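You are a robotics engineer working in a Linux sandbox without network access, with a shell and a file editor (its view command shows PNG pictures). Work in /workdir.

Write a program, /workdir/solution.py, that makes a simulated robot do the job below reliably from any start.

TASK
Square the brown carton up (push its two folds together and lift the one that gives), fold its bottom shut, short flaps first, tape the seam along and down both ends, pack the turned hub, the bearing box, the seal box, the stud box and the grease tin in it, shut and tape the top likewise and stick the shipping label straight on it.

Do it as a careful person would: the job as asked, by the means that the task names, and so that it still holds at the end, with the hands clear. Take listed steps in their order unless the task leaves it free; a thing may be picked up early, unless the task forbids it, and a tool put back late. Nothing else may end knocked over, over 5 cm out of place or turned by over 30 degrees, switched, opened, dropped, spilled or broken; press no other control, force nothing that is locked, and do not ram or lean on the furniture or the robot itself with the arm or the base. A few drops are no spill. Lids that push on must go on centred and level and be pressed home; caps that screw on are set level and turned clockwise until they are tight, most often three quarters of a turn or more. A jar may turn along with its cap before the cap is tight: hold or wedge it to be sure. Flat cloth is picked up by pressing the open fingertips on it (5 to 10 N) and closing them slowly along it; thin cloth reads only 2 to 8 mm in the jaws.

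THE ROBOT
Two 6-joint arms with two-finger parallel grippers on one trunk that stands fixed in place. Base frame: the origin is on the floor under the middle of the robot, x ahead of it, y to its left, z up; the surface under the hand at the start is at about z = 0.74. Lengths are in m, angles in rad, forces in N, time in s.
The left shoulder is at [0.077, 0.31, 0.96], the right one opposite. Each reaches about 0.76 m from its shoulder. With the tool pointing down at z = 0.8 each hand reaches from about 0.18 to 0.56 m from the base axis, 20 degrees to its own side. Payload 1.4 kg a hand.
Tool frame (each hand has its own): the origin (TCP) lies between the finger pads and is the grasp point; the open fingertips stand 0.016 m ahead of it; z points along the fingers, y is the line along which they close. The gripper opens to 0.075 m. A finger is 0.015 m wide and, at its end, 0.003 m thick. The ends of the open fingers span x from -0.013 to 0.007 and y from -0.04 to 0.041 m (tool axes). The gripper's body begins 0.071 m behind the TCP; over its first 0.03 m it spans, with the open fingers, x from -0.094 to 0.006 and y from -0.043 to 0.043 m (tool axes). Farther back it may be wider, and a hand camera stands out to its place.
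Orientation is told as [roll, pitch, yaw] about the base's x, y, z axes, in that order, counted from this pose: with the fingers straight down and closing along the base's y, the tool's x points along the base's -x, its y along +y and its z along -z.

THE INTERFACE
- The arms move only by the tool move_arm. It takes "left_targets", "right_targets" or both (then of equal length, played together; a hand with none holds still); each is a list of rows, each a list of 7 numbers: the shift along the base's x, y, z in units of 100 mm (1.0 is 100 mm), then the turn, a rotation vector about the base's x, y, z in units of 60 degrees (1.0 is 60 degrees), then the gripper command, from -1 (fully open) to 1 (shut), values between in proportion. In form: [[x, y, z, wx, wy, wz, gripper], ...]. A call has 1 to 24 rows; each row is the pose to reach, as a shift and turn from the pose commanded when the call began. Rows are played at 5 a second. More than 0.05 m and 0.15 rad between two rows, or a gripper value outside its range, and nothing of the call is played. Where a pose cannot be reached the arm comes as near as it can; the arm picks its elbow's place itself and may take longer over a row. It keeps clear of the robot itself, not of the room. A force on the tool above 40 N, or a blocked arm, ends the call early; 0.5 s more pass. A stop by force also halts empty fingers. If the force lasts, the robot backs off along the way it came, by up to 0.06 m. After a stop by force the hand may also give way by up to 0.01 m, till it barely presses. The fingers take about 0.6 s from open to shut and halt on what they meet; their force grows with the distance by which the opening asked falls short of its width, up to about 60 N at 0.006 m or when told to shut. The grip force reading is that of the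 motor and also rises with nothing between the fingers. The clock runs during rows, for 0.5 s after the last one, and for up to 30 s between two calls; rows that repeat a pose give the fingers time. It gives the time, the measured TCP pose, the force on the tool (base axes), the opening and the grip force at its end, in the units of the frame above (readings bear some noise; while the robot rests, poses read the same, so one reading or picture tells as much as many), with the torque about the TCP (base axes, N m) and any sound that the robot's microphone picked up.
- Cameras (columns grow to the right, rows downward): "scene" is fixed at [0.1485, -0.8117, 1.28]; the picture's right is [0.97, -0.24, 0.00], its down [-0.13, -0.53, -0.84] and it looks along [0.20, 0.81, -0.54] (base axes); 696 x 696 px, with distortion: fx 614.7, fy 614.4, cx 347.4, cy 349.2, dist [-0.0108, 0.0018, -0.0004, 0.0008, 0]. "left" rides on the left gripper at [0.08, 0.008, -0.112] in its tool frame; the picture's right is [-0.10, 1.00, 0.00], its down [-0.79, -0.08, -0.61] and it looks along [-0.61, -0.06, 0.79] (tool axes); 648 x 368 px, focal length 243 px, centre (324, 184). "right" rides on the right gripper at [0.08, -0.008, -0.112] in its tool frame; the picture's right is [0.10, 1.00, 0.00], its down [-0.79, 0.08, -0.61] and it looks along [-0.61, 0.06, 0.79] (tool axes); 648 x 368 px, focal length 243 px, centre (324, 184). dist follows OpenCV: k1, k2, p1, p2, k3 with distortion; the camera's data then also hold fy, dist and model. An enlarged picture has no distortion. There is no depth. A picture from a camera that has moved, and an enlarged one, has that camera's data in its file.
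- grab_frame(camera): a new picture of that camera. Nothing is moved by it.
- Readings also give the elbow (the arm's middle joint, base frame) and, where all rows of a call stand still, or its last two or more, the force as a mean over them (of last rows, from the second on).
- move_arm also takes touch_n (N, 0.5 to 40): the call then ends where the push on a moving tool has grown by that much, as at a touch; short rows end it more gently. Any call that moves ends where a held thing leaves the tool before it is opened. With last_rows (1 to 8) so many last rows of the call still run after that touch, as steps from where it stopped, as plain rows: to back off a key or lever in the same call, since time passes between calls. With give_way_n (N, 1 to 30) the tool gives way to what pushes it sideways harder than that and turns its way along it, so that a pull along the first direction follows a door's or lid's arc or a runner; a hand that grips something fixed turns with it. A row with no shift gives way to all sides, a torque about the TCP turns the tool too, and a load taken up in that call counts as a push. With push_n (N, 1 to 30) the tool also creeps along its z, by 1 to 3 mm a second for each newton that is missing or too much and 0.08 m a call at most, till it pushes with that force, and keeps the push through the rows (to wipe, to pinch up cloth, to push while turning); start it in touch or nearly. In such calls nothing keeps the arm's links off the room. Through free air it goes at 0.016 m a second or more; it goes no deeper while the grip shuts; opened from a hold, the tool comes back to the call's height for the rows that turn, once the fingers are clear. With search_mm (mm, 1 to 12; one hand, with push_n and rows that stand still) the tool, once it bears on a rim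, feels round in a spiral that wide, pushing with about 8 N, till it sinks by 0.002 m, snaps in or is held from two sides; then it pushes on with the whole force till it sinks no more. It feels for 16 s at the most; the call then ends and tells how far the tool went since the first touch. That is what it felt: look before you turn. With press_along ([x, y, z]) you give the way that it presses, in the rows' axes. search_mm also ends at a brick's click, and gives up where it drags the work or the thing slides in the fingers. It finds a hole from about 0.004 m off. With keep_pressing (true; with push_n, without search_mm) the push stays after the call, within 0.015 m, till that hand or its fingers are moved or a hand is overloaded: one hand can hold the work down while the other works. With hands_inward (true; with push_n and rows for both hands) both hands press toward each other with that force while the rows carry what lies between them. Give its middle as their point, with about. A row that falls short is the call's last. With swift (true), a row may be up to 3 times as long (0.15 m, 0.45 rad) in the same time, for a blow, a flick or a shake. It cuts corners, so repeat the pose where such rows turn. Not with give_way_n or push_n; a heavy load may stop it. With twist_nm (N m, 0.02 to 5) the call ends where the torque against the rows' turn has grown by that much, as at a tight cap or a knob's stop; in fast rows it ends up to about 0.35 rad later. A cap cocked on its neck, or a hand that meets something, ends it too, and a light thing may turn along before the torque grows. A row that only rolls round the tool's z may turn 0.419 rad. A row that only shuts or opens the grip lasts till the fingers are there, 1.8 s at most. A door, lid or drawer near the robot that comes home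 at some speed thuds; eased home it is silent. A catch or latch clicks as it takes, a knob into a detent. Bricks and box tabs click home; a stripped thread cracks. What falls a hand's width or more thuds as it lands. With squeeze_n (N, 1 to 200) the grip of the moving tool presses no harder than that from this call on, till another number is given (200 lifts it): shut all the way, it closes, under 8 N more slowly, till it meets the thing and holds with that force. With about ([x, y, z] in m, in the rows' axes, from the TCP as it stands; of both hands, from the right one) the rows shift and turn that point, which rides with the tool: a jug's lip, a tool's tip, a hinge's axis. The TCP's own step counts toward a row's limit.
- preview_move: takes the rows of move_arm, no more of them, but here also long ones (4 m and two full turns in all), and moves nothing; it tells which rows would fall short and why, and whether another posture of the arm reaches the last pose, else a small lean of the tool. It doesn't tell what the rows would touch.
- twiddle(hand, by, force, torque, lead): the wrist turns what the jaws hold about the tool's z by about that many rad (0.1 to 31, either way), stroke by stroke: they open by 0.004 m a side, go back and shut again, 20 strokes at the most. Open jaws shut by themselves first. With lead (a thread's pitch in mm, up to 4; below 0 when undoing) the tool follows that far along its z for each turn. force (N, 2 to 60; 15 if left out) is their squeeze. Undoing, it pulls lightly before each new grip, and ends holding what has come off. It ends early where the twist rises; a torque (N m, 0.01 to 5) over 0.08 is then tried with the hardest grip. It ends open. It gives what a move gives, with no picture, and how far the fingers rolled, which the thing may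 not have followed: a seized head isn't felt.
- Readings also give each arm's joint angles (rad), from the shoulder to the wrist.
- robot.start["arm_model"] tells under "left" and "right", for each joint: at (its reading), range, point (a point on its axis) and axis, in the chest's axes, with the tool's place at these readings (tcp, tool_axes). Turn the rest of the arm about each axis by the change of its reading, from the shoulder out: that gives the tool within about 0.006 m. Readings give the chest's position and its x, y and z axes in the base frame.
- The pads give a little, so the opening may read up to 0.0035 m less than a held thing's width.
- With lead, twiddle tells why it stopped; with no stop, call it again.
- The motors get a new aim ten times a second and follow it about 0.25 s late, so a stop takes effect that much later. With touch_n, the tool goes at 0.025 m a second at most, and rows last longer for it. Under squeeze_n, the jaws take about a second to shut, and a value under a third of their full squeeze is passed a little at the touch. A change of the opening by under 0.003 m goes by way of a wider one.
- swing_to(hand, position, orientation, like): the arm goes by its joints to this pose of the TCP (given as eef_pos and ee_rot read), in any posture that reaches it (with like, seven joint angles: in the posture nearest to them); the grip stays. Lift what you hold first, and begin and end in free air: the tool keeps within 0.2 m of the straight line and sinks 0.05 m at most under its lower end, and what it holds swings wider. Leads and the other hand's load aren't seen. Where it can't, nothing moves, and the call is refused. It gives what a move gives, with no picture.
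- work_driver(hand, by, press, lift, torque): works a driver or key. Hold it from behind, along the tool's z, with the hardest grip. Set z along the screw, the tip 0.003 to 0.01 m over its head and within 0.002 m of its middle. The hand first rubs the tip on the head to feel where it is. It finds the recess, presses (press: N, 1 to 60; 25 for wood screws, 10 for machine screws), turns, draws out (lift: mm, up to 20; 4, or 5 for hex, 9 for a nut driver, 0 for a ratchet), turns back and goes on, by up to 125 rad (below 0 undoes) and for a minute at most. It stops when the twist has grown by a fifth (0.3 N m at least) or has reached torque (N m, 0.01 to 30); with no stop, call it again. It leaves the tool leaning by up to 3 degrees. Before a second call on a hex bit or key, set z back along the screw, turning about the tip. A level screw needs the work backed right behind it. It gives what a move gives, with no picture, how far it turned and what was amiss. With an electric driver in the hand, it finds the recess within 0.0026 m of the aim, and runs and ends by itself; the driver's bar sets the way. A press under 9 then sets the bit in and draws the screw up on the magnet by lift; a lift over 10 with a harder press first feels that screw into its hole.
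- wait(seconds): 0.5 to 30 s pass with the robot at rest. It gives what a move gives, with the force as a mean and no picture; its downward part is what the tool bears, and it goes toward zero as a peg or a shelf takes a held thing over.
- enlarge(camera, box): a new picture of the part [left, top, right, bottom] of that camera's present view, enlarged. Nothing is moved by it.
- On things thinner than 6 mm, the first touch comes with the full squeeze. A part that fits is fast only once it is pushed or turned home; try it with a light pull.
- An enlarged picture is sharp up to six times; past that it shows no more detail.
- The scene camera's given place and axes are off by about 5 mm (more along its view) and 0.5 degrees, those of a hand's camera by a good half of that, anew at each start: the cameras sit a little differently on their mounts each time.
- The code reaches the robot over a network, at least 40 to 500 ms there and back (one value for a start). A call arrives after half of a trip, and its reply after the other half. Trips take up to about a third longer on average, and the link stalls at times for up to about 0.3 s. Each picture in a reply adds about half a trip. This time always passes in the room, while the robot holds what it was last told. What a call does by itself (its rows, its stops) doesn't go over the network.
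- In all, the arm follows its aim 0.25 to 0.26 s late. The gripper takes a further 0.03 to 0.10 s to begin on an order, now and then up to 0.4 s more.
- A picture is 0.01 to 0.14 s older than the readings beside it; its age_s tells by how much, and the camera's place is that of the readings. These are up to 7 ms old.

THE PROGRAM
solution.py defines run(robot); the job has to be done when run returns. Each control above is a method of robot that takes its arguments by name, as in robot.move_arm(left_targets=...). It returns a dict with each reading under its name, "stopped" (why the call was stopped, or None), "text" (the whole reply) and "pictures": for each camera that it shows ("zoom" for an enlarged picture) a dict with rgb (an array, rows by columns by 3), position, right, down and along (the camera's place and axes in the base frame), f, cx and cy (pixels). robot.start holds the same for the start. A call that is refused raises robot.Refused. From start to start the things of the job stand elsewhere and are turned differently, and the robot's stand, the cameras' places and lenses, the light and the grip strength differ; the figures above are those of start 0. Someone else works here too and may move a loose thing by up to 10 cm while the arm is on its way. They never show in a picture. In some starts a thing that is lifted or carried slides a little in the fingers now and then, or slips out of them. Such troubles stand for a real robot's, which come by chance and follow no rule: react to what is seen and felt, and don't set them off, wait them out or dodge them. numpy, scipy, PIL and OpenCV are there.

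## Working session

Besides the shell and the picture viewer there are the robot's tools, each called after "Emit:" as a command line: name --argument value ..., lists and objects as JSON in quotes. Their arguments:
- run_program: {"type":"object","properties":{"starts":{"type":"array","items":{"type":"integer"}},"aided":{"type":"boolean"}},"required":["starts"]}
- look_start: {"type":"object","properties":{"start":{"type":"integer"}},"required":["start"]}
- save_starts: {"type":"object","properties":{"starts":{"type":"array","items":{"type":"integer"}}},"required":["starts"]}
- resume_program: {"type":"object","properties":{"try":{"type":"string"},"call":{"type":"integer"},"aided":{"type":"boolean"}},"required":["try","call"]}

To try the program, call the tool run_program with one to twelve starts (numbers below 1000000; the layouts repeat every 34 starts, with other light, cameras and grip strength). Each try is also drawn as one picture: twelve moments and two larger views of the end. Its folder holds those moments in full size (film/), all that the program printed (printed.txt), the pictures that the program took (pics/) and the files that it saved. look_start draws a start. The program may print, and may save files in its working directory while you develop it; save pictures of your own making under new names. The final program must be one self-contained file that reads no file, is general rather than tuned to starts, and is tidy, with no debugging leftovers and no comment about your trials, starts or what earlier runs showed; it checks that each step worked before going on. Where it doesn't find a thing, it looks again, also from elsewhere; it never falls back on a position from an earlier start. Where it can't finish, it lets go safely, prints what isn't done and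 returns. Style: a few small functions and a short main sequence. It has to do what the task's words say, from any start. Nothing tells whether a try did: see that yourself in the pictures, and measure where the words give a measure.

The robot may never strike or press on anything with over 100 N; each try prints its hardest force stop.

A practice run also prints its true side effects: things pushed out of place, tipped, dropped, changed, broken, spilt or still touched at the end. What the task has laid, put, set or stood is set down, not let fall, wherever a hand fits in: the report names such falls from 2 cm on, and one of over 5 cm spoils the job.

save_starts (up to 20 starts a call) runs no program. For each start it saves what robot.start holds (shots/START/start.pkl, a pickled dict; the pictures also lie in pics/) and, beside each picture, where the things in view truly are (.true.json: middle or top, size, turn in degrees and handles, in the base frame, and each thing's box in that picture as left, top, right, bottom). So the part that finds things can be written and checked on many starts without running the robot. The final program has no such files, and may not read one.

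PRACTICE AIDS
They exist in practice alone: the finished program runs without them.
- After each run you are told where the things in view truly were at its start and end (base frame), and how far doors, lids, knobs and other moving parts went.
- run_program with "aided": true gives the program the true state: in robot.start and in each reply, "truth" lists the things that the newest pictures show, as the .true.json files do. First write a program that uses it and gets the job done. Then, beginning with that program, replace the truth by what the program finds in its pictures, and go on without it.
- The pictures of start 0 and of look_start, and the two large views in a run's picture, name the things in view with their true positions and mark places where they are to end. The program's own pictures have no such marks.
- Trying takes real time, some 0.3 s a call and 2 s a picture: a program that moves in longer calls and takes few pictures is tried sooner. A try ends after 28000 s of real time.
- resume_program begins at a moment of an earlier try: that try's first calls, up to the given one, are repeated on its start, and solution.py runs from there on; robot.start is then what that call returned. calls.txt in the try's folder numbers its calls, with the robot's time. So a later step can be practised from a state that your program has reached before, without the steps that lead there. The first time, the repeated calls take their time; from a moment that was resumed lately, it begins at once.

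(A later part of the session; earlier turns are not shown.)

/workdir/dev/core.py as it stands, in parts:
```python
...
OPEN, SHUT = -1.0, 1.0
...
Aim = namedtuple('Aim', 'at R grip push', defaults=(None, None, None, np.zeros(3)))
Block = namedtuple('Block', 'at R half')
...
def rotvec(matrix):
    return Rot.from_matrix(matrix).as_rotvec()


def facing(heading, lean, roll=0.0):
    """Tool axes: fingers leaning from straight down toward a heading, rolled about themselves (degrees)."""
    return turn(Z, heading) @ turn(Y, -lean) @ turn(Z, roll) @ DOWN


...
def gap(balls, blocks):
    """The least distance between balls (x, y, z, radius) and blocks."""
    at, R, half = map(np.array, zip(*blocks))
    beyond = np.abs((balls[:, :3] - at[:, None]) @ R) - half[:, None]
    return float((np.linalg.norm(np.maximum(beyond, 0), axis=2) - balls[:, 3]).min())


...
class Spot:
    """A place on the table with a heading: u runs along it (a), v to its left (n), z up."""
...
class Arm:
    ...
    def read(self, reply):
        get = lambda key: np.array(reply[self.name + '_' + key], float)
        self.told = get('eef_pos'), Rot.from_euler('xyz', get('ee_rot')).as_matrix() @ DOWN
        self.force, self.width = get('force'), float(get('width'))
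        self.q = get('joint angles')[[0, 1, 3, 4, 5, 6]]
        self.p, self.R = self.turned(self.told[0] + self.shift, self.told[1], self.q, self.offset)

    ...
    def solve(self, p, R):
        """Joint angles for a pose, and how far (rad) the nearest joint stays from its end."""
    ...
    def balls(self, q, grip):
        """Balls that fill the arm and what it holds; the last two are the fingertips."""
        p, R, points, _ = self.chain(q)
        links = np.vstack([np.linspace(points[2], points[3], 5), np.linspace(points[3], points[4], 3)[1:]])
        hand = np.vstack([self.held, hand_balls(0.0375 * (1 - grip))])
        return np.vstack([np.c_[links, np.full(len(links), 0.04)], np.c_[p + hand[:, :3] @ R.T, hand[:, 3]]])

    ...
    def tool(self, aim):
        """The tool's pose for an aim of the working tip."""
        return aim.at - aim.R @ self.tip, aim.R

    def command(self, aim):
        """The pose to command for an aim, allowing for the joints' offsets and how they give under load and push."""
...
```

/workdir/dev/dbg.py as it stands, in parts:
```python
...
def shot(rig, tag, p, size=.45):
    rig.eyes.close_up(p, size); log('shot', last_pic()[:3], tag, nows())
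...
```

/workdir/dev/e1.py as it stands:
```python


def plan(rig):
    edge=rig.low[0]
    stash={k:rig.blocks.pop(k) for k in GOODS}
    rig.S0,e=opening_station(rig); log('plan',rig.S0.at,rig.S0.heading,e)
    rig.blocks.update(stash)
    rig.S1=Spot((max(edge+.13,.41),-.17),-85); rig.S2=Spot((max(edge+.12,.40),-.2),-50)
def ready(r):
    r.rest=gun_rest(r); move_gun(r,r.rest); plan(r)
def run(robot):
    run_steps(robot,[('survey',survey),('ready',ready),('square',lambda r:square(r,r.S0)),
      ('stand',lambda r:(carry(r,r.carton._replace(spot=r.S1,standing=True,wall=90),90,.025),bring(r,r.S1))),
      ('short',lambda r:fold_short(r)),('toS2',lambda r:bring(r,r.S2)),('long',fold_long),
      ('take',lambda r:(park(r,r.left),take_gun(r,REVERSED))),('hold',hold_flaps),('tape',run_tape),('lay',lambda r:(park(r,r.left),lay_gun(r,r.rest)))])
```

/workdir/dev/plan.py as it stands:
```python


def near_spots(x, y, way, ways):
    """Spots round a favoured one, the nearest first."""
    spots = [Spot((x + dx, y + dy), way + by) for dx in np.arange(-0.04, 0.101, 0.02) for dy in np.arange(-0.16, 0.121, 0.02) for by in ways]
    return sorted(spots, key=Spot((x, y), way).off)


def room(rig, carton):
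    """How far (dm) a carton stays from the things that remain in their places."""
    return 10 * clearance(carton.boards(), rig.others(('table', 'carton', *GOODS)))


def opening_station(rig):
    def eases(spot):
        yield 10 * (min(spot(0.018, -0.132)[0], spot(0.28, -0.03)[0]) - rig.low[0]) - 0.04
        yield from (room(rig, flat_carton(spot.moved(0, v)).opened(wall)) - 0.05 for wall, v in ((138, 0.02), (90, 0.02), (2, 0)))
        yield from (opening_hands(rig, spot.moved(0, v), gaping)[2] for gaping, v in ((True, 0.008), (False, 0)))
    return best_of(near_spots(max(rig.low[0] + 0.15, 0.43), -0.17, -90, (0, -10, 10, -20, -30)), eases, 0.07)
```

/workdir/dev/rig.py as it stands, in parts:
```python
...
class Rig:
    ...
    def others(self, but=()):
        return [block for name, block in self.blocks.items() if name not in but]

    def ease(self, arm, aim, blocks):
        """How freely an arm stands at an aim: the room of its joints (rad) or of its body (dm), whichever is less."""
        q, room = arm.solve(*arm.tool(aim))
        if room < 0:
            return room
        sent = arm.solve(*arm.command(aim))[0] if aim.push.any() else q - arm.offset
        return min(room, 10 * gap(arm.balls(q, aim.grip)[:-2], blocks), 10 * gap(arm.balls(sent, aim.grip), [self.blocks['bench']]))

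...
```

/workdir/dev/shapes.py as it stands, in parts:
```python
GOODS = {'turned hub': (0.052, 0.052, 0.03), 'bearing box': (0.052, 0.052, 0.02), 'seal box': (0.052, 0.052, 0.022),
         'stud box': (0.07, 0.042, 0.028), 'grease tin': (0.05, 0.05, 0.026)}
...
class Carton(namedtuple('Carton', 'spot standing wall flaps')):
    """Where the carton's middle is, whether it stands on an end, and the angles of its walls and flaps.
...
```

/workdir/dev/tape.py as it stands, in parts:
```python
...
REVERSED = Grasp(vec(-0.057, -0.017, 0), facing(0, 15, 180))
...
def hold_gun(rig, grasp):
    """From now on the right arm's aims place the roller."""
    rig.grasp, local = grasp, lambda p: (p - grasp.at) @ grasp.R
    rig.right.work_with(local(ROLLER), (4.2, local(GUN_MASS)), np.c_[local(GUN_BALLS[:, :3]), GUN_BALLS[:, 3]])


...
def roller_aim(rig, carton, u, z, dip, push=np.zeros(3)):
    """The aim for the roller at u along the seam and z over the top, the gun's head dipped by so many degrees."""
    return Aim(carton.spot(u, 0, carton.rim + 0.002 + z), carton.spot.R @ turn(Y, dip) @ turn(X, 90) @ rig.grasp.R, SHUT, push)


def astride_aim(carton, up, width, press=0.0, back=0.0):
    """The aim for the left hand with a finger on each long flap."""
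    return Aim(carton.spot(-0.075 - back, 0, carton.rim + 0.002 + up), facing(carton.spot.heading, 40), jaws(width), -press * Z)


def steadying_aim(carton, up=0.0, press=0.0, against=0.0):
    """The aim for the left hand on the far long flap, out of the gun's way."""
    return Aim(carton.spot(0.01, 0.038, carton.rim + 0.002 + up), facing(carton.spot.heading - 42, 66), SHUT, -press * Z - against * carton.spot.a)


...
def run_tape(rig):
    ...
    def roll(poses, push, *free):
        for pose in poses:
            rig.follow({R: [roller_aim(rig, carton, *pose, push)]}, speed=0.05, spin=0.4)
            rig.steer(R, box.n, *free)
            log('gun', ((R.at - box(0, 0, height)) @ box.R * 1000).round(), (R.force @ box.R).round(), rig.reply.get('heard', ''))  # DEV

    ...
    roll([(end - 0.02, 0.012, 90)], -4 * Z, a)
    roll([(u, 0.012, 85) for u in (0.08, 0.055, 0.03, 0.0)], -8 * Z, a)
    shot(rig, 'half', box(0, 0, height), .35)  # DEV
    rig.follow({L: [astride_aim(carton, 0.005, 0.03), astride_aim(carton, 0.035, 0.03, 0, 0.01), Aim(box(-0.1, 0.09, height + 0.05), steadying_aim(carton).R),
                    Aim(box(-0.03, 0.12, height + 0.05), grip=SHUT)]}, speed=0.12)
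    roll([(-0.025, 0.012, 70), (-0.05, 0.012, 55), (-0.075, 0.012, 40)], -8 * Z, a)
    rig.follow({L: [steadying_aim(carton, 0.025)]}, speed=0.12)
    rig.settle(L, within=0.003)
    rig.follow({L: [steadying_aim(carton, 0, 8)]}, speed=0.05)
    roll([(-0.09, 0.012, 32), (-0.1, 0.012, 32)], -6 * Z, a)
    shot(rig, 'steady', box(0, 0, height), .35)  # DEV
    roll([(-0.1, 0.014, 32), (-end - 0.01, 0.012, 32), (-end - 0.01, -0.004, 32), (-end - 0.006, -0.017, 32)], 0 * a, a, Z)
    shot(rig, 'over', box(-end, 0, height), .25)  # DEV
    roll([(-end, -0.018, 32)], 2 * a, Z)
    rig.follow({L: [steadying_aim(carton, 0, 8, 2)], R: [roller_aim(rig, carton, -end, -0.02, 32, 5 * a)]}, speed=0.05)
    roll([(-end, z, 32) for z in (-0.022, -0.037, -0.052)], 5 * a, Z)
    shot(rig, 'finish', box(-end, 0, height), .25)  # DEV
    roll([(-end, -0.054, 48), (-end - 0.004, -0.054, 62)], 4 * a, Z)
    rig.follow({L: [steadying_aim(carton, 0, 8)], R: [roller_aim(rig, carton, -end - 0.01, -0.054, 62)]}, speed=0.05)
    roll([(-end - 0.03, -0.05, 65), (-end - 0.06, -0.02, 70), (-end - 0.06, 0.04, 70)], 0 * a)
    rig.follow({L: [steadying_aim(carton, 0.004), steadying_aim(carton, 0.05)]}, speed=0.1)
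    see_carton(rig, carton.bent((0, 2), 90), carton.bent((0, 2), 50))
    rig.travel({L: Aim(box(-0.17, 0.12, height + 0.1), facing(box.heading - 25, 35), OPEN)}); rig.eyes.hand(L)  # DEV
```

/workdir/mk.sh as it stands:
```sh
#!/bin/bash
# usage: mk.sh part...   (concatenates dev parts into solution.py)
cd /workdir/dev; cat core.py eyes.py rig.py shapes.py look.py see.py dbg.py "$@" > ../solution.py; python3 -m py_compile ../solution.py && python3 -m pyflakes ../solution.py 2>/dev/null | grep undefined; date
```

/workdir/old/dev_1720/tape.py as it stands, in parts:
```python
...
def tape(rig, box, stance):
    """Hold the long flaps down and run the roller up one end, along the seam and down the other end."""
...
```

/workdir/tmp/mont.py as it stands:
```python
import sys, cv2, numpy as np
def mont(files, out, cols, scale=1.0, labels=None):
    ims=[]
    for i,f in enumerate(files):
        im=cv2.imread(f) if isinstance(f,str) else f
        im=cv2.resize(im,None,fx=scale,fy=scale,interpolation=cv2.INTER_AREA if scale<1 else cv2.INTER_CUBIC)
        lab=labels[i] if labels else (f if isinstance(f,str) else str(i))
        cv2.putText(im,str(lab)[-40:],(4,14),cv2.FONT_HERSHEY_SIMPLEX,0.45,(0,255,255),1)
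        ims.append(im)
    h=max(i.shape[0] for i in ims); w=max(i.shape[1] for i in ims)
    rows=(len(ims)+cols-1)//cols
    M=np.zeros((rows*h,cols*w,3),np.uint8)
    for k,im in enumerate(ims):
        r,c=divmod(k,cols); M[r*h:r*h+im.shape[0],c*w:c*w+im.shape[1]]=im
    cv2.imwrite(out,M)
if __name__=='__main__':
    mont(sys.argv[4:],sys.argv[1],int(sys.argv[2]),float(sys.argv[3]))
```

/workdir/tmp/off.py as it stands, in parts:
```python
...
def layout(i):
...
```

View /workdir/tmp/m1.png

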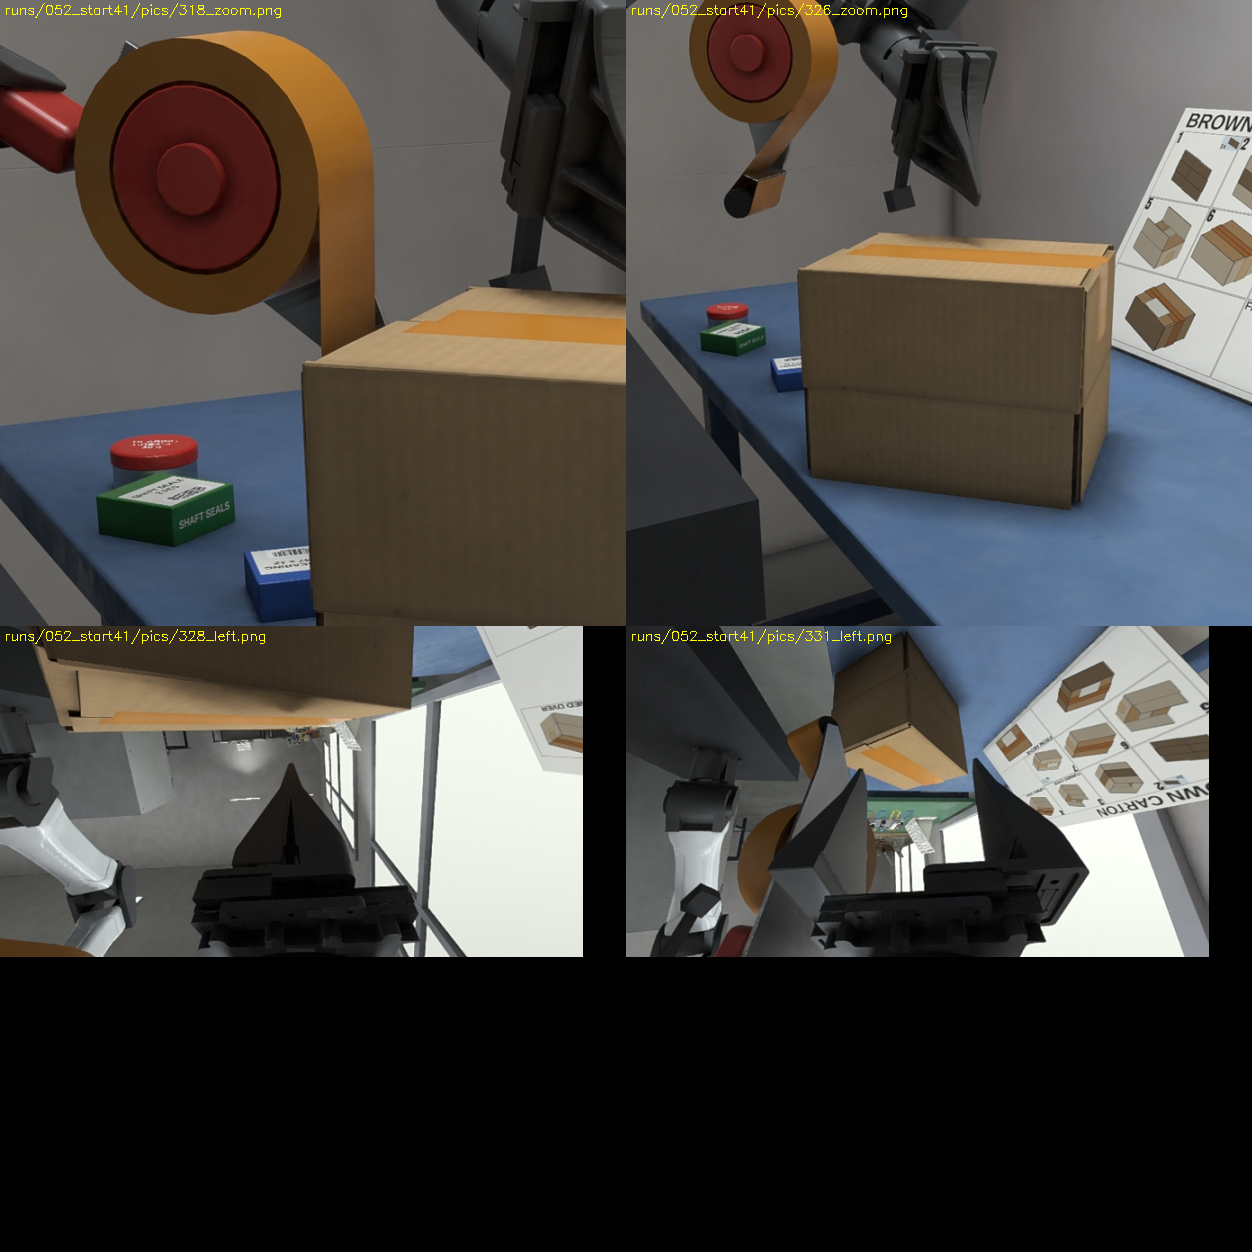

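```bash
cd /workdir; grep -n -B14 -A12 "shot .* over" runs/052*/trace.txt | cut -c1-130; ls old/dev_1720 dev; python3 - <<'E'
from PIL import Image
im=Image.open('/workdir/runs/052_start41/pics/331_left.png').crop((190,0,400,190)).resize((840,760),Image.LANCZOS); im.save('/workdir/tmp/a.png')
E
python3 tmp/mont.py tmp/m1.png 2 0.9 tmp/a.png runs/052_start41/pics/311_zoom.png
```

```text
36-L t452 at 436,-188,915 e 2,-1,6 d 0,-1,1 F 0,0,8 w0.3 c75/13 
37-R t454 at 340,-130,918 e 2,7,-3 d 0,1,0 F -1,-1,0 w21.8 c12/2 
38-gun [-94.   7.   9.] [ 0. -1. -0.] 
39-R t455 at 332,-128,919 e 1,2,-3 d 0,1,0 F 0,0,-1 w21.8 c12/2 
40-gun [-101.    2.    9.] [ 0.  0. -1.] 
41-shot 306 steady bbf=90 fbf=90 lbf=90 lw=88 rbf=90
42-R t457 at 336,-134,929 e 5,-4,6 d -1,-1,0 F 1,-2,-6 w21.8 c22/2 
43-gun [-94.   1.  20.] [ 2. -1. -6.] 
44-R t458 at 315,-109,927 e 3,-1,6 d -1,-1,0 F 0,-3,-5 w21.8 c17/1 
45-gun [-126.    2.   18.] [ 2. -2. -5.] 
46-R t460 at 313,-108,909 e 1,1,4 d -1,-1,0 F 0,0,-3 w21.8 c15/1 
47-gun [-129.    1.   -0.] [-0. -0. -3.] 
48-R t461 at 314,-110,894 e -1,1,1 d 0,-1,0 F 0,-1,-3 w21.8 c14/1 
49-gun [-126.   -0.  -16.] [ 0. -1. -3.] 
50:shot 312 over bbf=90 fbf=90 lbf=90 lw=88 rbf=90
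51-R t462 at 317,-118,891 e -2,-2,-1 d -1,-1,-1 F -2,1,-5 w21.8 c14/5 
52-gun [-118.   -3.  -19.] [-2. -1. -5.] 
53-L t464 at 432,-189,915 e -1,-2,5 d -1,0,0 F -1,0,9 w0.3 c82/15 
54-R t464 at 322,-131,894 e 3,-15,4 d -3,-2,-2 F -2,3,-2 w21.8 c18/8 
55-R t465 at 322,-130,892 e 3,-14,5 d -3,-2,-2 F -2,2,-3 w21.8 c18/8 
56-gun [-106.   -7.  -17.] [-3. -0. -3.] 
57-R t466 at 326,-127,875 e 7,-11,2 d -3,-2,-2 F -4,1,-2 w21.8 c18/9 
58-gun [-106.   -2.  -35.] [-3. -2. -2.] 
59-R t467 at 327,-126,858 e 8,-10,1 d -3,-2,-2 F -3,1,-3 w21.8 c18/9 
60-gun [-106.   -1.  -51.] [-3. -2. -3.] 
61-shot 318 finish bbf=90 fbf=90 lbf=90 lw=88 rbf=90
62-R t470 at 330,-124,851 e 11,-8,-5 d -3,-2,-1 F -2,2,-5 w21.8 c21/6 
dev:
box.py
core.py
dbg.py
e.py
e1.py
e_cal.py
e_long.py
e_prev.py
e_short.py
e_sq.py
e_survey.py
exp1.py
eyes.py
ik.py
look.py
plan.py
rig.py
see.py
shapes.py
st.py
tape.py
truth.py
util.py

old/dev_1720:
box.py
core.py
dbg.py
e.py
e_cal.py
e_long.py
e_short.py
e_sq.py
e_survey.py
exp1.py
eyes.py
ik.py
look.py
rig.py
shapes.py
st.py
tape.py
truth.py
util.py[ WARN:0@0.024] global loadsave.cpp:275 findDecoder imread_('runs/052_start41/pics/311_zoom.png'): can't open/read file: check file path/integrity
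Traceback (most recent call last):
  File "/workdir/tmp/mont.py", line 17, in <module>
    mont(sys.argv[4:],sys.argv[1],int(sys.argv[2]),float(sys.argv[3]))
    ~~~~^^^^^^^^^^^^^^^^^^^^^^^^^^^^^^^^^^^^^^^^^^^^^^^^^^^^^^^^^^^^^^
  File "/workdir/tmp/mont.py", line 6, in mont
    im=cv2.resize(im,None,fx=scale,fy=scale,interpolation=cv2.INTER_AREA if scale<1 else cv2.INTER_CUBIC)
cv2.error: OpenCV(4.12.0) /io/opencv/modules/imgproc/src/resize.cpp:4208: error: (-215:Assertion failed) !ssize.empty() in function 'resize'
```

View /workdir/tmp/m1.png

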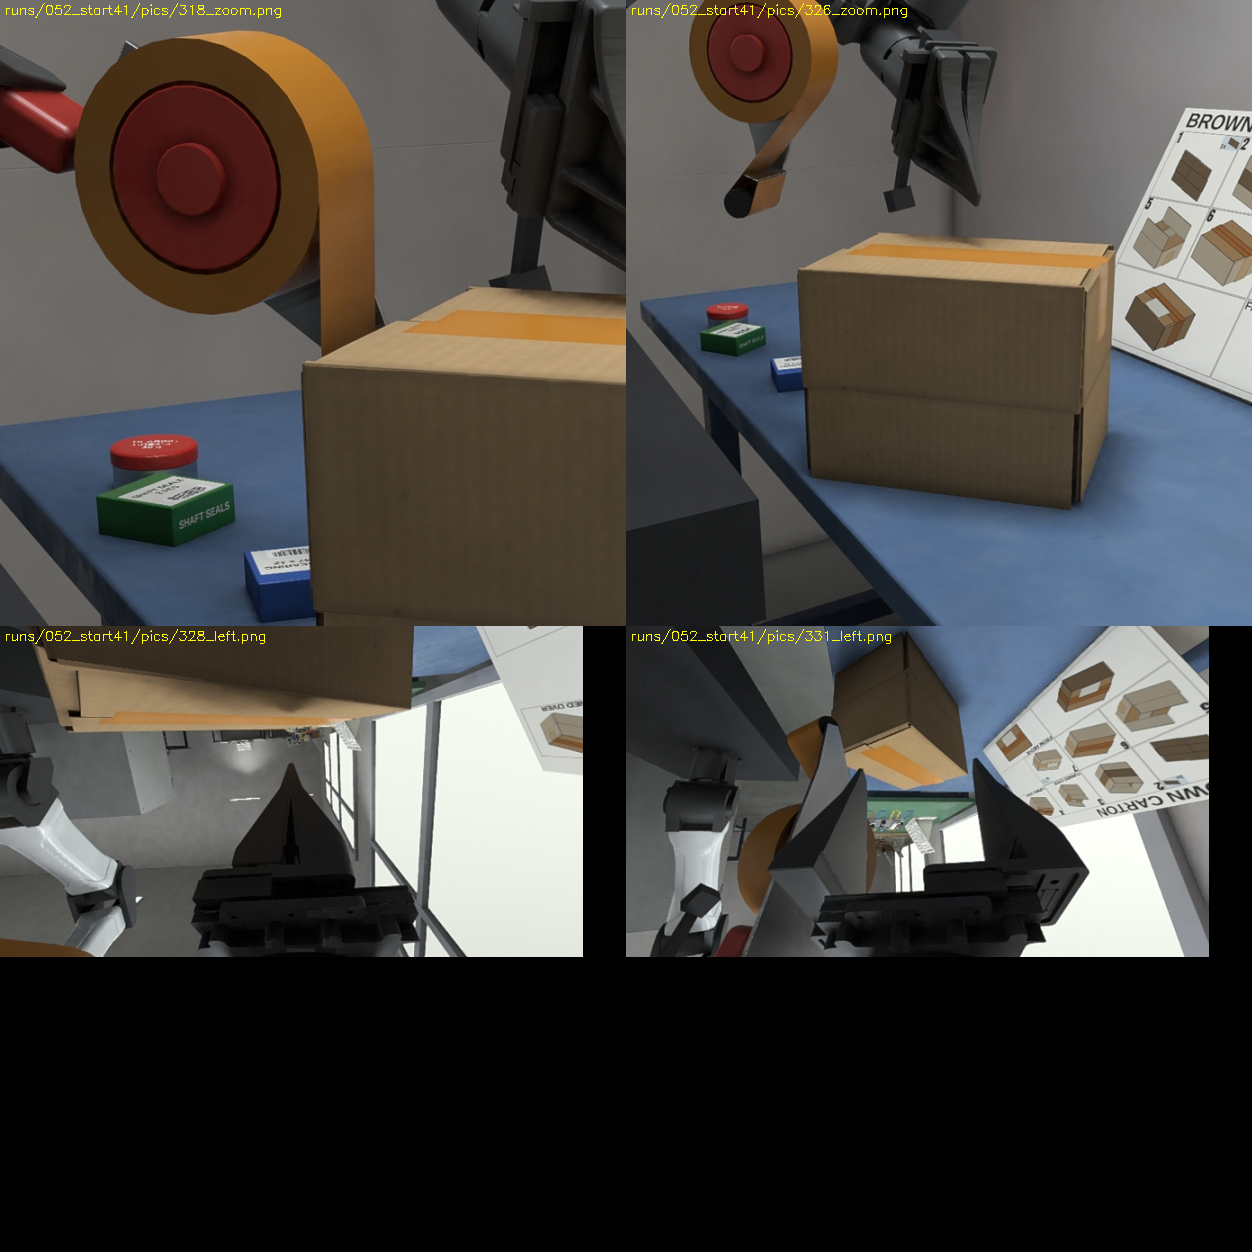

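```bash
cd /workdir; python3 tmp/mont.py tmp/m1.png 3 0.7 tmp/a.png runs/052_start41/pics/306_zoom.png runs/052_start41/pics/312_zoom.png; sed -n 1,36p runs/052*/trace.txt | grep -E "^gun|heard" | cut -c1-110 | grep ^gun
```

```text
gun in hand q0.60 [-1.715 -0.671  6.722] [-0.261  2.947  0.278] err [-1. -4. -1.]
gun [118.  -1. -48.] [ 7. -0. -3.] rip
gun [118.  -2. -33.] [ 5.  0. -5.] rip
gun [118.  -1. -14.] [ 6. -0. -6.] rip
gun [113.  -0.   6.] [ 0. -0. -4.] 
gun [83. -2. 15.] [ 1.  0. -3.] 
gun [91. -3.  9.] [ 2.  0. -1.] 
gun [84. -2.  9.] [3. 1. 4.] rip
gun [64.  1.  8.] [2. 0. 2.] rip
gun [33.  0.  9.] [ 2. -0.  3.] rip
gun [1. 1. 9.] [ 1. -0.  3.] rip
gun [-31.  -3.   9.] [1. 0. 4.] rip
gun [-50.  -3.   9.] [1. 0. 4.] rip
gun [-77.   4.   9.] [2. 0. 2.] rip, rip
```

View /workdir/tmp/m1.png

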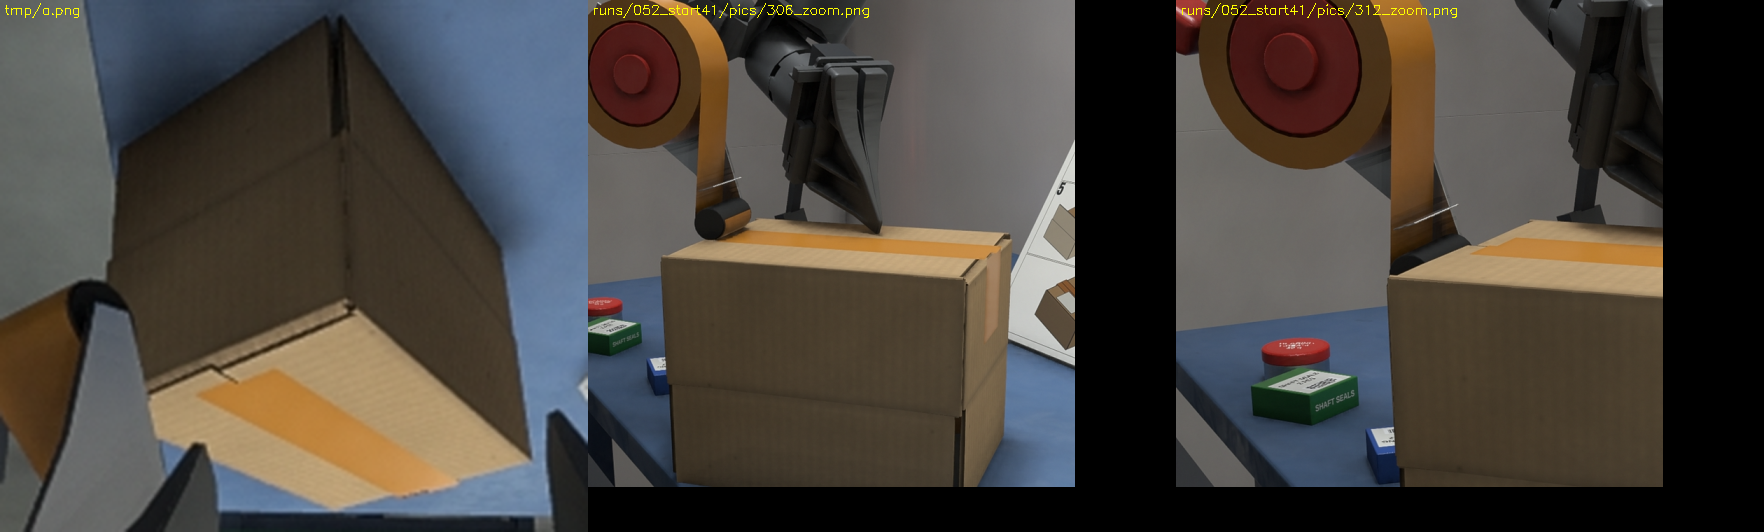

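```bash
cd /workdir; cat runs/0{4,5}*/trace.txt | grep -E "^[LR] t" | awk '{c=$0; sub(/.* c/,"",c); n=split($0,f," "); for(i=1;i<=n;i++) if (f[i] ~ /^c[0-9]+\/[0-9]+$/) {split(substr(f[i],2),p,"/"); if (p[1]>88||p[2]>17) print p[1], p[2], ($0 ~ /blocked/ ? "BLOCK":"ok"), f[1], f[10]}}' | sort -n | tail -40 | tr '\n' ';'
python3 - <<'E'
import re
s=open('/workdir/dev/tape.py').read()
s=s.replace("""    roll([(-0.09, 0.012, 32), (-0.1, 0.012, 32)], -6 * Z, a)""","""    roll([(-0.09, 0.012, 32), (-0.1, 0.012, 32)], -8 * Z, a)""")
s=s.replace("""steadying_aim(carton, 0, 8, 2)], R: [roller_aim(rig, carton, -end, -0.02, 32, 5 * a)]}, speed=0.05)
    roll([(-end, z, 32) for z in (-0.022, -0.037, -0.052)], 5 * a, Z)""","""steadying_aim(carton, 0, 8, 5)], R: [roller_aim(rig, carton, -end, -0.02, 32, 8 * a)]}, speed=0.05)
    roll([(-end, z, 32) for z in (-0.022, -0.037, -0.052)], 8 * a, Z)""")
s=s.replace("-0.054, 62)], 4 * a, Z)","-0.054, 62)], 7 * a, Z)")
open('/workdir/dev/tape.py','w').write(s)
E
./mk.sh box.py tape.py plan.py e1.py
```

```text
89 16 ok L 0,1,10;101 17 ok L -2,2,20;101 18 ok L 1,-1,11;101 2 ok R 0,1,-1;104 16 ok L -1,1,19;104 17 ok L 1,0,0;104 19 ok L 2,-1,15;104 23 ok R -2,0,1;105 17 ok L 0,-2,0;105 17 ok L 0,0,11;105 17 ok L 1,1,1;105 18 ok L 0,-2,13;105 18 ok L 1,0,13;105 19 ok L 0,-1,14;105 19 ok L 1,2,14;106 17 ok L 2,0,1;106 18 ok L 2,1,14;107 19 ok L 4,2,14;108 16 ok L 0,0,0;108 18 ok L 3,2,14;108 18 ok L 4,3,14;108 19 ok L 3,2,14;109 16 ok L 1,0,0;109 17 ok L -1,0,-1;109 17 ok L -2,1,0;112 19 ok L -1,2,19;124 24 BLOCK L 0,0,-1;139 61 ok R -1,2,-4;165 9 ok R 3,3,2;179 1 ok R 2,-2,-1;195 2 ok R -3,0,-1;197 1 ok R 0,0,0;198 1 ok R -3,0,0;198 2 ok R 1,0,1;474 97 ok L 0,1,19;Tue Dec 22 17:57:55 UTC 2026
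```

Emit:
resume_program --try "050_start41" --call 238 --aided true

```text
start 41: the program ran to its end; ended at 520 s after 66 calls; force stops 0; side effects: none; picture: runs/053_start41/film.png
truly, at the start (base frame, m): brown carton middle [0.45, -0.125, 0.742], turned -90.0 degrees; turned hub middle [0.49, 0.199, 0.755], turned 74.0 degrees; brown carton inside top [0.41, -0.125, 0.818], turned -90.0 degrees; bearing box middle [0.346, 0.024, 0.75], turned 169.0 degrees; seal box middle [0.321, 0.172, 0.751], turned 34.0 degrees; stud box middle [0.478, 0.04, 0.754], turned -144.0 degrees; grease tin middle [0.338, 0.253, 0.753], turned -25.0 degrees; shipping label middle [0.568, 0.11, 0.815], turned -90.0 degrees; brown carton left bottom flap middle [0.37, -0.095, 0.748], turned to 0.0 degrees (shut 90.0, open 0.0); brown carton front bottom flap middle [0.366, -0.125, 0.742], turned to 0.0 degrees (shut 90.0, open 0.0); brown carton back bottom flap middle [0.366, -0.275, 0.751], turned to 0.0 degrees (shut 90.0, open 0.0); brown carton left wall middle [0.45, -0.095, 0.748], turned to 2.0 degrees (shut 90.0, open 0.0); brown carton right bottom flap middle [0.37, -0.305, 0.744], turned to -0.0 degrees (shut 90.0, open 0.0); brown carton back wall middle [0.45, -0.275, 0.751], turned to 178.0 degrees (shut 90.0, open 0.0); brown carton right wall middle [0.45, -0.305, 0.744], turned to 2.0 degrees (shut 90.0, open 0.0); brown carton left top flap middle [0.53, -0.095, 0.748], turned to 0.0 degrees (shut 90.0, open 0.0)
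truly, at the end (base frame, m): brown carton middle [0.372, -0.291, 0.861], turned -41.0 degrees; brown carton inside top [0.423, -0.233, 0.901], turned -41.0 degrees; bearing box middle [0.346, 0.024, 0.75], turned 169.0 degrees; seal box middle [0.321, 0.172, 0.751], turned 34.0 degrees; grease tin middle [0.338, 0.253, 0.753], turned -25.0 degrees; red tape gun middle [0.373, -0.696, 0.769], turned 18.0 degrees; brown carton front top flap middle [0.372, -0.291, 0.778], turned to 0.1 degrees (shut 90.0, open 0.0)
truly, parts that move: brown carton left bottom flap turns from 90 (shut) to 0 (open) degrees: 0 at the start, 0 to 90 on the way, 90 at the end; brown carton front bottom flap turns from 90 (shut) to 0 (open) degrees: 0 at the start, 0 to 90.3 on the way, 90.2 at the end; brown carton back bottom flap turns from 90 (shut) to 0 (open) degrees: 0 at the start, 0 to 90.3 on the way, 90.3 at the end; brown carton left wall turns from 90 (shut) to 0 (open) degrees: 2 at the start, 2 to 88.3 on the way, 88.3 at the end; brown carton right bottom flap turns from 90 (shut) to 0 (open) degrees: -0 at the start, -0 to 90 on the way, 90 at the end; brown carton back wall turns from 90 (shut) to 0 (open) degrees: 178 at the start, 91.7 to 178 on the way, 91.7 at the end; brown carton right wall turns from 90 (shut) to 0 (open) degrees: 2 at the start, 2 to 88.3 on the way, 88.3 at the end; brown carton left top flap turns from 90 (shut) to 0 (open) degrees: 0 at the start, 0 to 0 on the way, 0 at the end
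```

```bash
cd /workdir; d=$(ls -d runs/* | tail -1); grep -A40 "shot .* steady" $d/trace.txt | grep -E "^(gun|L|note|##|shot)" | cut -c1-110; ls $d/pics | grep png | tail -8 | tr '\n' ' '
```

```text
shot 306 steady bbf=90 fbf=90 lbf=90 lw=88 rbf=90
gun [-96.   2.  20.] [-1.  0. -5.] 
gun [-126.    1.   16.] [ 3. -0. -5.] 
gun [-129.    1.    0.] [ 1.  0. -4.] 
gun [-126.    0.  -16.] [ 0. -1. -4.] 
shot 312 over bbf=90 fbf=90 lbf=90 lw=88 rbf=90
gun [-118.   -2.  -18.] [-2. -1. -4.] rip
L t464 at 422,-188,914 e -11,-1,4 d -1,3,-2 F 0,-1,11 w0.2 c91/17 
gun [-83. -23.  -7.] [-4. -1. -3.] 
gun [-84.  -7. -32.] [-4. -1. -3.] 
gun [-84.  -1. -51.] [-5. -2. -2.] 
shot 318 finish bbf=90 fbf=90 lbf=90 lw=88 rbf=90
gun [-77.  -1. -63.] [-6.  2. -6.] 
gun [-81.   9. -59.] [-3.  0. -5.] snap
L t474 at 433,-190,915 e 0,-3,6 d -1,0,-1 F 0,-1,8 w0.2 c75/13 
gun [-148.   18.  -61.] [ 1. -0. -4.] 
gun [-178.    6.  -30.] [-0.  0. -5.] 
gun [-176.    1.   30.] [-0.  0. -6.] 
L t481 at 434,-187,952 e 1,-1,-8 d 0,0,0 F 2,-1,0 w0.2 c14/2 
## 329 0.425,-0.238,-42 w88 [79 87 80 89] err 2,1,-1 bbf=90 fbf=90 lbf=90 lw=88 rbf=90
L t488 at 427,196,1030 e -4,5,0 d 0,0,1 F -1,1,0 w75.1 c8/3 
L t491 at 373,7,1011 e -1,5,1 d 0,0,0 F 0,1,0 w75.1 c9/3 
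L t496 at 358,360,1020 e -2,0,0 d 0,0,0 F 2,0,0 w75.1 c2/3 
312_zoom.png 318_zoom.png 327_zoom.png 328_left.png 329_right.png 332_left.png 346_zoom.png 347_right.png 
```

```bash
cd /workdir; python3 - <<'E'
from PIL import Image
im=Image.open('/workdir/runs/053_start41/pics/332_left.png').crop((190,0,400,190)).resize((735,665),Image.LANCZOS); im.save('/workdir/tmp/a.png')
E
python3 tmp/mont.py tmp/m1.png 2 0.7 tmp/a.png runs/053_start41/pics/318_zoom.png; grep -B8 "shot .* steady" runs/053*/trace.txt | grep ^gun
```

```text
gun [-76.   5.   9.] [ 2. -0.  1.] rip, rip
gun [-94.   5.   8.] [ 1. -2.  1.] rip
gun [-100.    3.    8.] [ 1. -1.  2.] 
```

View /workdir/tmp/m1.png

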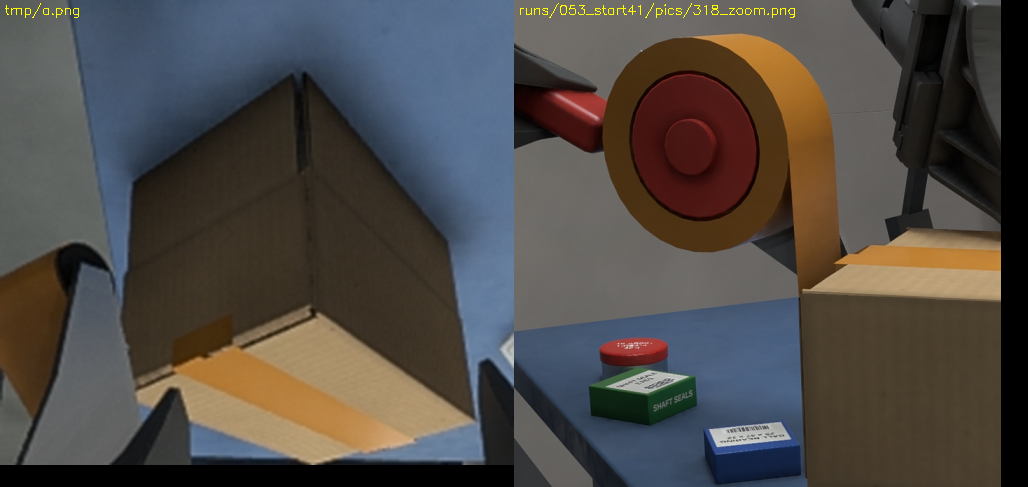

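```bash
cd /workdir; python3 - <<'E'
s=open('/workdir/dev/tape.py').read()
a=s.index("    roll([(-end, -0.018, 32)], 2 * a, Z)")
b=s.index("    shot(rig, 'finish'")
s=s[:a]+"""    roll([(-end, z, 32) for z in (-0.012, -0.02, -0.028, -0.036, -0.044, -0.052)], 2.5 * a, Z)
"""+s[b:]
s=s.replace("-0.054, 62)], 7 * a, Z)","-0.054, 62)], 2 * a, Z)").replace("steadying_aim(carton, 0, 8)","steadying_aim(carton, 0, 10)")
s=s.replace("(-end - 0.006, -0.017, 32)]","(-end - 0.006, -0.012, 32)]")
open('/workdir/dev/tape.py','w').write(s)
E
./mk.sh box.py tape.py plan.py e1.py; grep -A12 "===== hold" runs/050_start41/trace.txt | cut -c1-120 | tail -7
```

```text
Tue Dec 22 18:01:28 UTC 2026
carton sought q 0.72
## 264 0.397,-0.206,-49 w87 [48 87 50 89] err -1,1,-1 bbf=53 fbf=50 lbf=88 lw=89 rbf=90
L t401 at 345,-154,996 e 0,-1,1 d 0,0,0 F -1,2,-2 w74.7 c11/4 
L t402 at 347,-154,997 e 1,-1,2 d 0,0,0 F 0,1,-1 w74.7 c10/4 
L t403 at 346,-152,992 e 1,1,-3 d 0,0,0 F -1,2,-1 w74.7 c13/4 
L t407 at 344,-144,924 e -4,5,-12 d 2,1,0 F -1,1,7 w55.6 c47/7 
L t408 at 341,-144,912 e -6,6,-12 d 2,2,0 F 0,1,13 w43.4 c76/12 
```

Emit:
resume_program --try "050_start41" --call 238 --aided true

```text
start 41: the program ran to its end; ended at 514 s after 64 calls; force stops 0; side effects: none; picture: runs/054_start41/film.png
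truly, at the start (base frame, m): brown carton middle [0.45, -0.125, 0.742], turned -90.0 degrees; turned hub middle [0.49, 0.199, 0.755], turned 74.0 degrees; brown carton inside top [0.41, -0.125, 0.818], turned -90.0 degrees; bearing box middle [0.346, 0.024, 0.75], turned 169.0 degrees; seal box middle [0.321, 0.172, 0.751], turned 34.0 degrees; stud box middle [0.478, 0.04, 0.754], turned -144.0 degrees; grease tin middle [0.338, 0.253, 0.753], turned -25.0 degrees; shipping label middle [0.568, 0.11, 0.815], turned -90.0 degrees; brown carton left bottom flap middle [0.37, -0.095, 0.748], turned to 0.0 degrees (shut 90.0, open 0.0); brown carton front bottom flap middle [0.366, -0.125, 0.742], turned to 0.0 degrees (shut 90.0, open 0.0); brown carton back bottom flap middle [0.366, -0.275, 0.751], turned to 0.0 degrees (shut 90.0, open 0.0); brown carton left wall middle [0.45, -0.095, 0.748], turned to 2.0 degrees (shut 90.0, open 0.0); brown carton right bottom flap middle [0.37, -0.305, 0.744], turned to -0.0 degrees (shut 90.0, open 0.0); brown carton back wall middle [0.45, -0.275, 0.751], turned to 178.0 degrees (shut 90.0, open 0.0); brown carton right wall middle [0.45, -0.305, 0.744], turned to 2.0 degrees (shut 90.0, open 0.0); brown carton left top flap middle [0.53, -0.095, 0.748], turned to 0.0 degrees (shut 90.0, open 0.0)
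truly, at the end (base frame, m): brown carton middle [0.341, -0.25, 0.861], turned -48.0 degrees; brown carton inside top [0.397, -0.198, 0.901], turned -48.0 degrees; bearing box middle [0.346, 0.024, 0.75], turned 169.0 degrees; seal box middle [0.321, 0.172, 0.751], turned 34.0 degrees; grease tin middle [0.338, 0.253, 0.753], turned -25.0 degrees; red tape gun middle [0.371, -0.696, 0.769], turned 18.0 degrees
truly, parts that move: brown carton left bottom flap turns from 90 (shut) to 0 (open) degrees: 0 at the start, 0 to 90 on the way, 90 at the end; brown carton front bottom flap turns from 90 (shut) to 0 (open) degrees: 0 at the start, 0 to 90.3 on the way, 90.2 at the end; brown carton back bottom flap turns from 90 (shut) to 0 (open) degrees: 0 at the start, 0 to 90.3 on the way, 90.3 at the end; brown carton left wall turns from 90 (shut) to 0 (open) degrees: 2 at the start, 2 to 88.3 on the way, 88.3 at the end; brown carton right bottom flap turns from 90 (shut) to 0 (open) degrees: -0 at the start, -0 to 90.1 on the way, 90 at the end; brown carton back wall turns from 90 (shut) to 0 (open) degrees: 178 at the start, 91.7 to 178 on the way, 91.7 at the end; brown carton right wall turns from 90 (shut) to 0 (open) degrees: 2 at the start, 2 to 88.3 on the way, 88.3 at the end; brown carton left top flap turns from 90 (shut) to 0 (open) degrees: 0 at the start, 0 to 0 on the way, 0 at the end
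```

```bash
cd /workdir; d=$(ls -d runs/* | tail -1); grep -B6 -A44 "shot .* steady" $d/trace.txt | grep -E "^(gun|L|note|##|shot)" | cut -c1-110; ls $d/pics | grep png | tail -8 | tr '\n' ' '
```

```text
L t449 at 433,-185,934 e 0,2,-1 d 1,0,0 F -2,2,0 w0.0 c10/2 
L t452 at 436,-188,914 e 2,-2,4 d 0,-1,1 F -1,1,10 w0.0 c93/16 
gun [-93.   5.   8.] [ 0. -1.  2.] rip
gun [-100.    2.    9.] [ 2. -0.  1.] 
shot 306 steady bbf=90 fbf=90 lbf=90 lw=88 rbf=90
gun [-96.   1.  21.] [ 0. -0. -6.] 
gun [-127.    2.   16.] [ 1. -1. -4.] 
gun [-129.    1.   -0.] [-0.  0. -2.] 
gun [-126.   -1.  -12.] [-2. -0. -3.] 
shot 312 over bbf=90 fbf=90 lbf=90 lw=88 rbf=90
gun [-118.   -4.  -13.] [-3.  1. -4.] 
gun [-118.    1.  -19.] [-2. -1. -2.] 
gun [-119.    2.  -28.] [-1. -1. -2.] 
gun [-119.    1.  -37.] [-3. -0. -3.] 
gun [-119.    1.  -44.] [-2. -0. -2.] 
gun [-119.    0.  -52.] [-3.  0. -3.] 
shot 319 finish bbf=90 fbf=90 lbf=90 lw=88 rbf=90
gun [-118.    1.  -55.] [-6.  1. -5.] snap
gun [-124.    5.  -51.] [-4. -0. -3.] 
L t474 at 436,-188,914 e 3,-2,4 d 0,-1,1 F -1,0,11 w0.0 c92/16 
gun [-147.   -3.  -54.] [-1.  1. -5.] 
gun [-177.   -1.  -24.] [ 1. -0. -6.] 
gun [-176.   -0.   36.] [ 0. -1. -6.] 
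L t481 at 434,-187,951 e 1,0,-8 d 0,0,0 F -2,1,-2 w0.0 c15/2 
## 330 0.399,-0.204,-48 w88 [86 87 83 89] err 2,1,0 bbf=90 fbf=90 lbf=90 lw=88 rbf=90
L t487 at 371,6,1014 e -3,4,4 d 0,0,0 F 1,0,1 w75.0 c8/3 
L t492 at 360,361,1021 e 0,1,1 d 0,0,-1 F 1,-1,1 w75.0 c2/4 
312_zoom.png 319_zoom.png 328_zoom.png 329_left.png 330_right.png 332_left.png 344_zoom.png 345_right.png 
```

```bash
cd /workdir; cat tmp/off.py | head -40; cat > tmp/h1.py <<'E'
import os; os.environ['PARTS']='box tape plan'
exec(open('tmp/off.py').read())
rig=layout(7); L,R=rig.arms
for k in GOODS: rig.blocks.pop(k,None)
hold_gun(rig,REVERSED)
import itertools
for S in (Spot((.397,-.206),-49),Spot((.42,-.14),-45)):
  carton=Carton(S,True,90,np.array([90.]*4+[0]*4))
  blocks=[]
  for pose in ((-.118,.012,32),(-.11,-.02,32),(-.11,-.055,32),(-.11,-.055,60)):
    aim=roller_aim(rig,carton,*pose); q,room=R.solve(*R.tool(aim)); print('R room %.2f'%room, 'ease %.2f'%rig.ease(R,aim,rig.others(['carton'])),end='; ')
    blocks+=[Block(b[:3],np.eye(3),np.full(3,b[3]*.85)) for b in R.balls(q,SHUT)]
  out=[]
  for u,v,off,lean,roll in itertools.product((-.04,-.02,0,.02),(0,.015),(10,20,30,40,50,60),(20,25,30,35,40,45,50),(0,-40,40)):
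    aim=Aim(S(u,v,carton.rim+.002),facing(S.heading-off,lean,roll),SHUT,-15*Z-3*S.a)
    q,room=L.solve(*L.tool(aim))
    if room<.06: continue
    g=gap(L.balls(q,SHUT),blocks)
    if g<.02: continue
    p,Rr=L.command(aim); p0,R0=L.tool(aim)
    out.append((round(1000*np.linalg.norm(p-p0)),round(np.degrees(np.linalg.norm(rotvec(Rr@R0.T)))),u,v,off,lean,roll,round(room,2),round(1000*g),round(L.solve(p,Rr)[1],2)))
  print()
  for o in sorted(out)[:10]: print(o)
  for aim in (astride_aim(carton,.002,.03,16),steadying_aim(carton,0,11,3),steadying_aim(carton,0,11,0)):
    p,Rr=L.command(aim); p0,R0=L.tool(aim); print('ref',round(1000*np.linalg.norm(p-p0)),round(np.degrees(np.linalg.norm(rotvec(Rr@R0.T)))))
E
python3 tmp/h1.py
```

```text
import sys,pickle,os,json,time,glob
for f in ('core','eyes','rig','shapes','look','see')+tuple(os.environ.get('PARTS','box').split()): exec(open('/workdir/dev/%s.py'%f).read())
np.set_printoptions(precision=3,suppress=True,linewidth=200)
log=check_carton=check_spot=lambda *a:None
def wrap(d,p): return (d+p/2)%p-p/2
EDGES=[.22,.22,.37,.27,.27,.32,.32,.27,.32,.22,.27,.27,.27,.22,.22,.32,.22,.32,.27,.22,.32,.22,.32,.27,.32,.32,.27,.27,.32,.32,.32,.27,.27,.27]
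def truth(i):
    T={}
    for c in ('scene','left','right'): T.update({v['name']:v for v in json.load(open('/workdir/shots/%d/pics/000_%s.true.json'%(i,c)))['things']})
    for d in glob.glob('/workdir/runs/047_start%d/survey.pkl'%(i+34)): T.update(pickle.load(open(d,'rb'))[2])
    return T
def layout(i):
    st=pickle.load(open('/workdir/shots/%d/start.pkl'%i,'rb'))
    class Rb: start=st
    rig=Rig(Rb); T=truth(i); rig.goods={}; e=EDGES[i]
    if 'brown carton' in T: c=T['brown carton']; base=Spot(c['centre'],c['yaw'])
    else:
        c=T['brown carton back wall']['centre']; base=Spot((c[0],c[1]+.15),-90)
    note_carton(rig,flat_carton(base))
    g=T.get('red tape gun'); note_gun(rig,Spot(g['centre'],g['yaw']) if g else Spot((base.at[0]+.04,base.at[1]-.39),5)); rig.gun_home=rig.gun
    l=T['shipping label']; note_label(rig,Spot(l['centre'],wrap(l['yaw']+90,180)))
    for k in GOODS:
        if k in T: note_good(rig,k,Spot(T[k]['centre'],T[k]['yaw']))
    rig.low,rig.high=vec(e,-.95),vec(e+(.34 if i==0 else .38 if i==10 else .42),.35)
    rig.blocks['table'] = Block(vec(rig.low[0] + 0.4, 0, TABLE - 0.1), np.eye(3), vec(0.4, 1, 0.1))
    rig.blocks['leaflet'] = Block(vec(rig.high[0] + 0.11, 0, TABLE + 0.14), np.eye(3), vec(0.1, 1, 0.14))
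    return rig
R room 0.48 ease 0.48; R room 0.47 ease 0.47; R room 0.39 ease 0.39; R room 0.46 ease 0.46; 
ref 118 22
ref 115 22
ref 103 18
R room 0.59 ease 0.59; R room 0.61 ease 0.61; R room 0.54 ease 0.54; R room 0.58 ease 0.58; 
(99, 18, 0, 0.015, 60, 50, 40, 0.11, 27, 0.17)
(112, 22, 0.02, 0.015, 60, 50, 0, 0.19, 21, 0.26)
(113, 21, 0.02, 0.015, 50, 50, 40, 0.35, 26, 0.42)
ref 112 22
ref 106 21
ref 94 17
```

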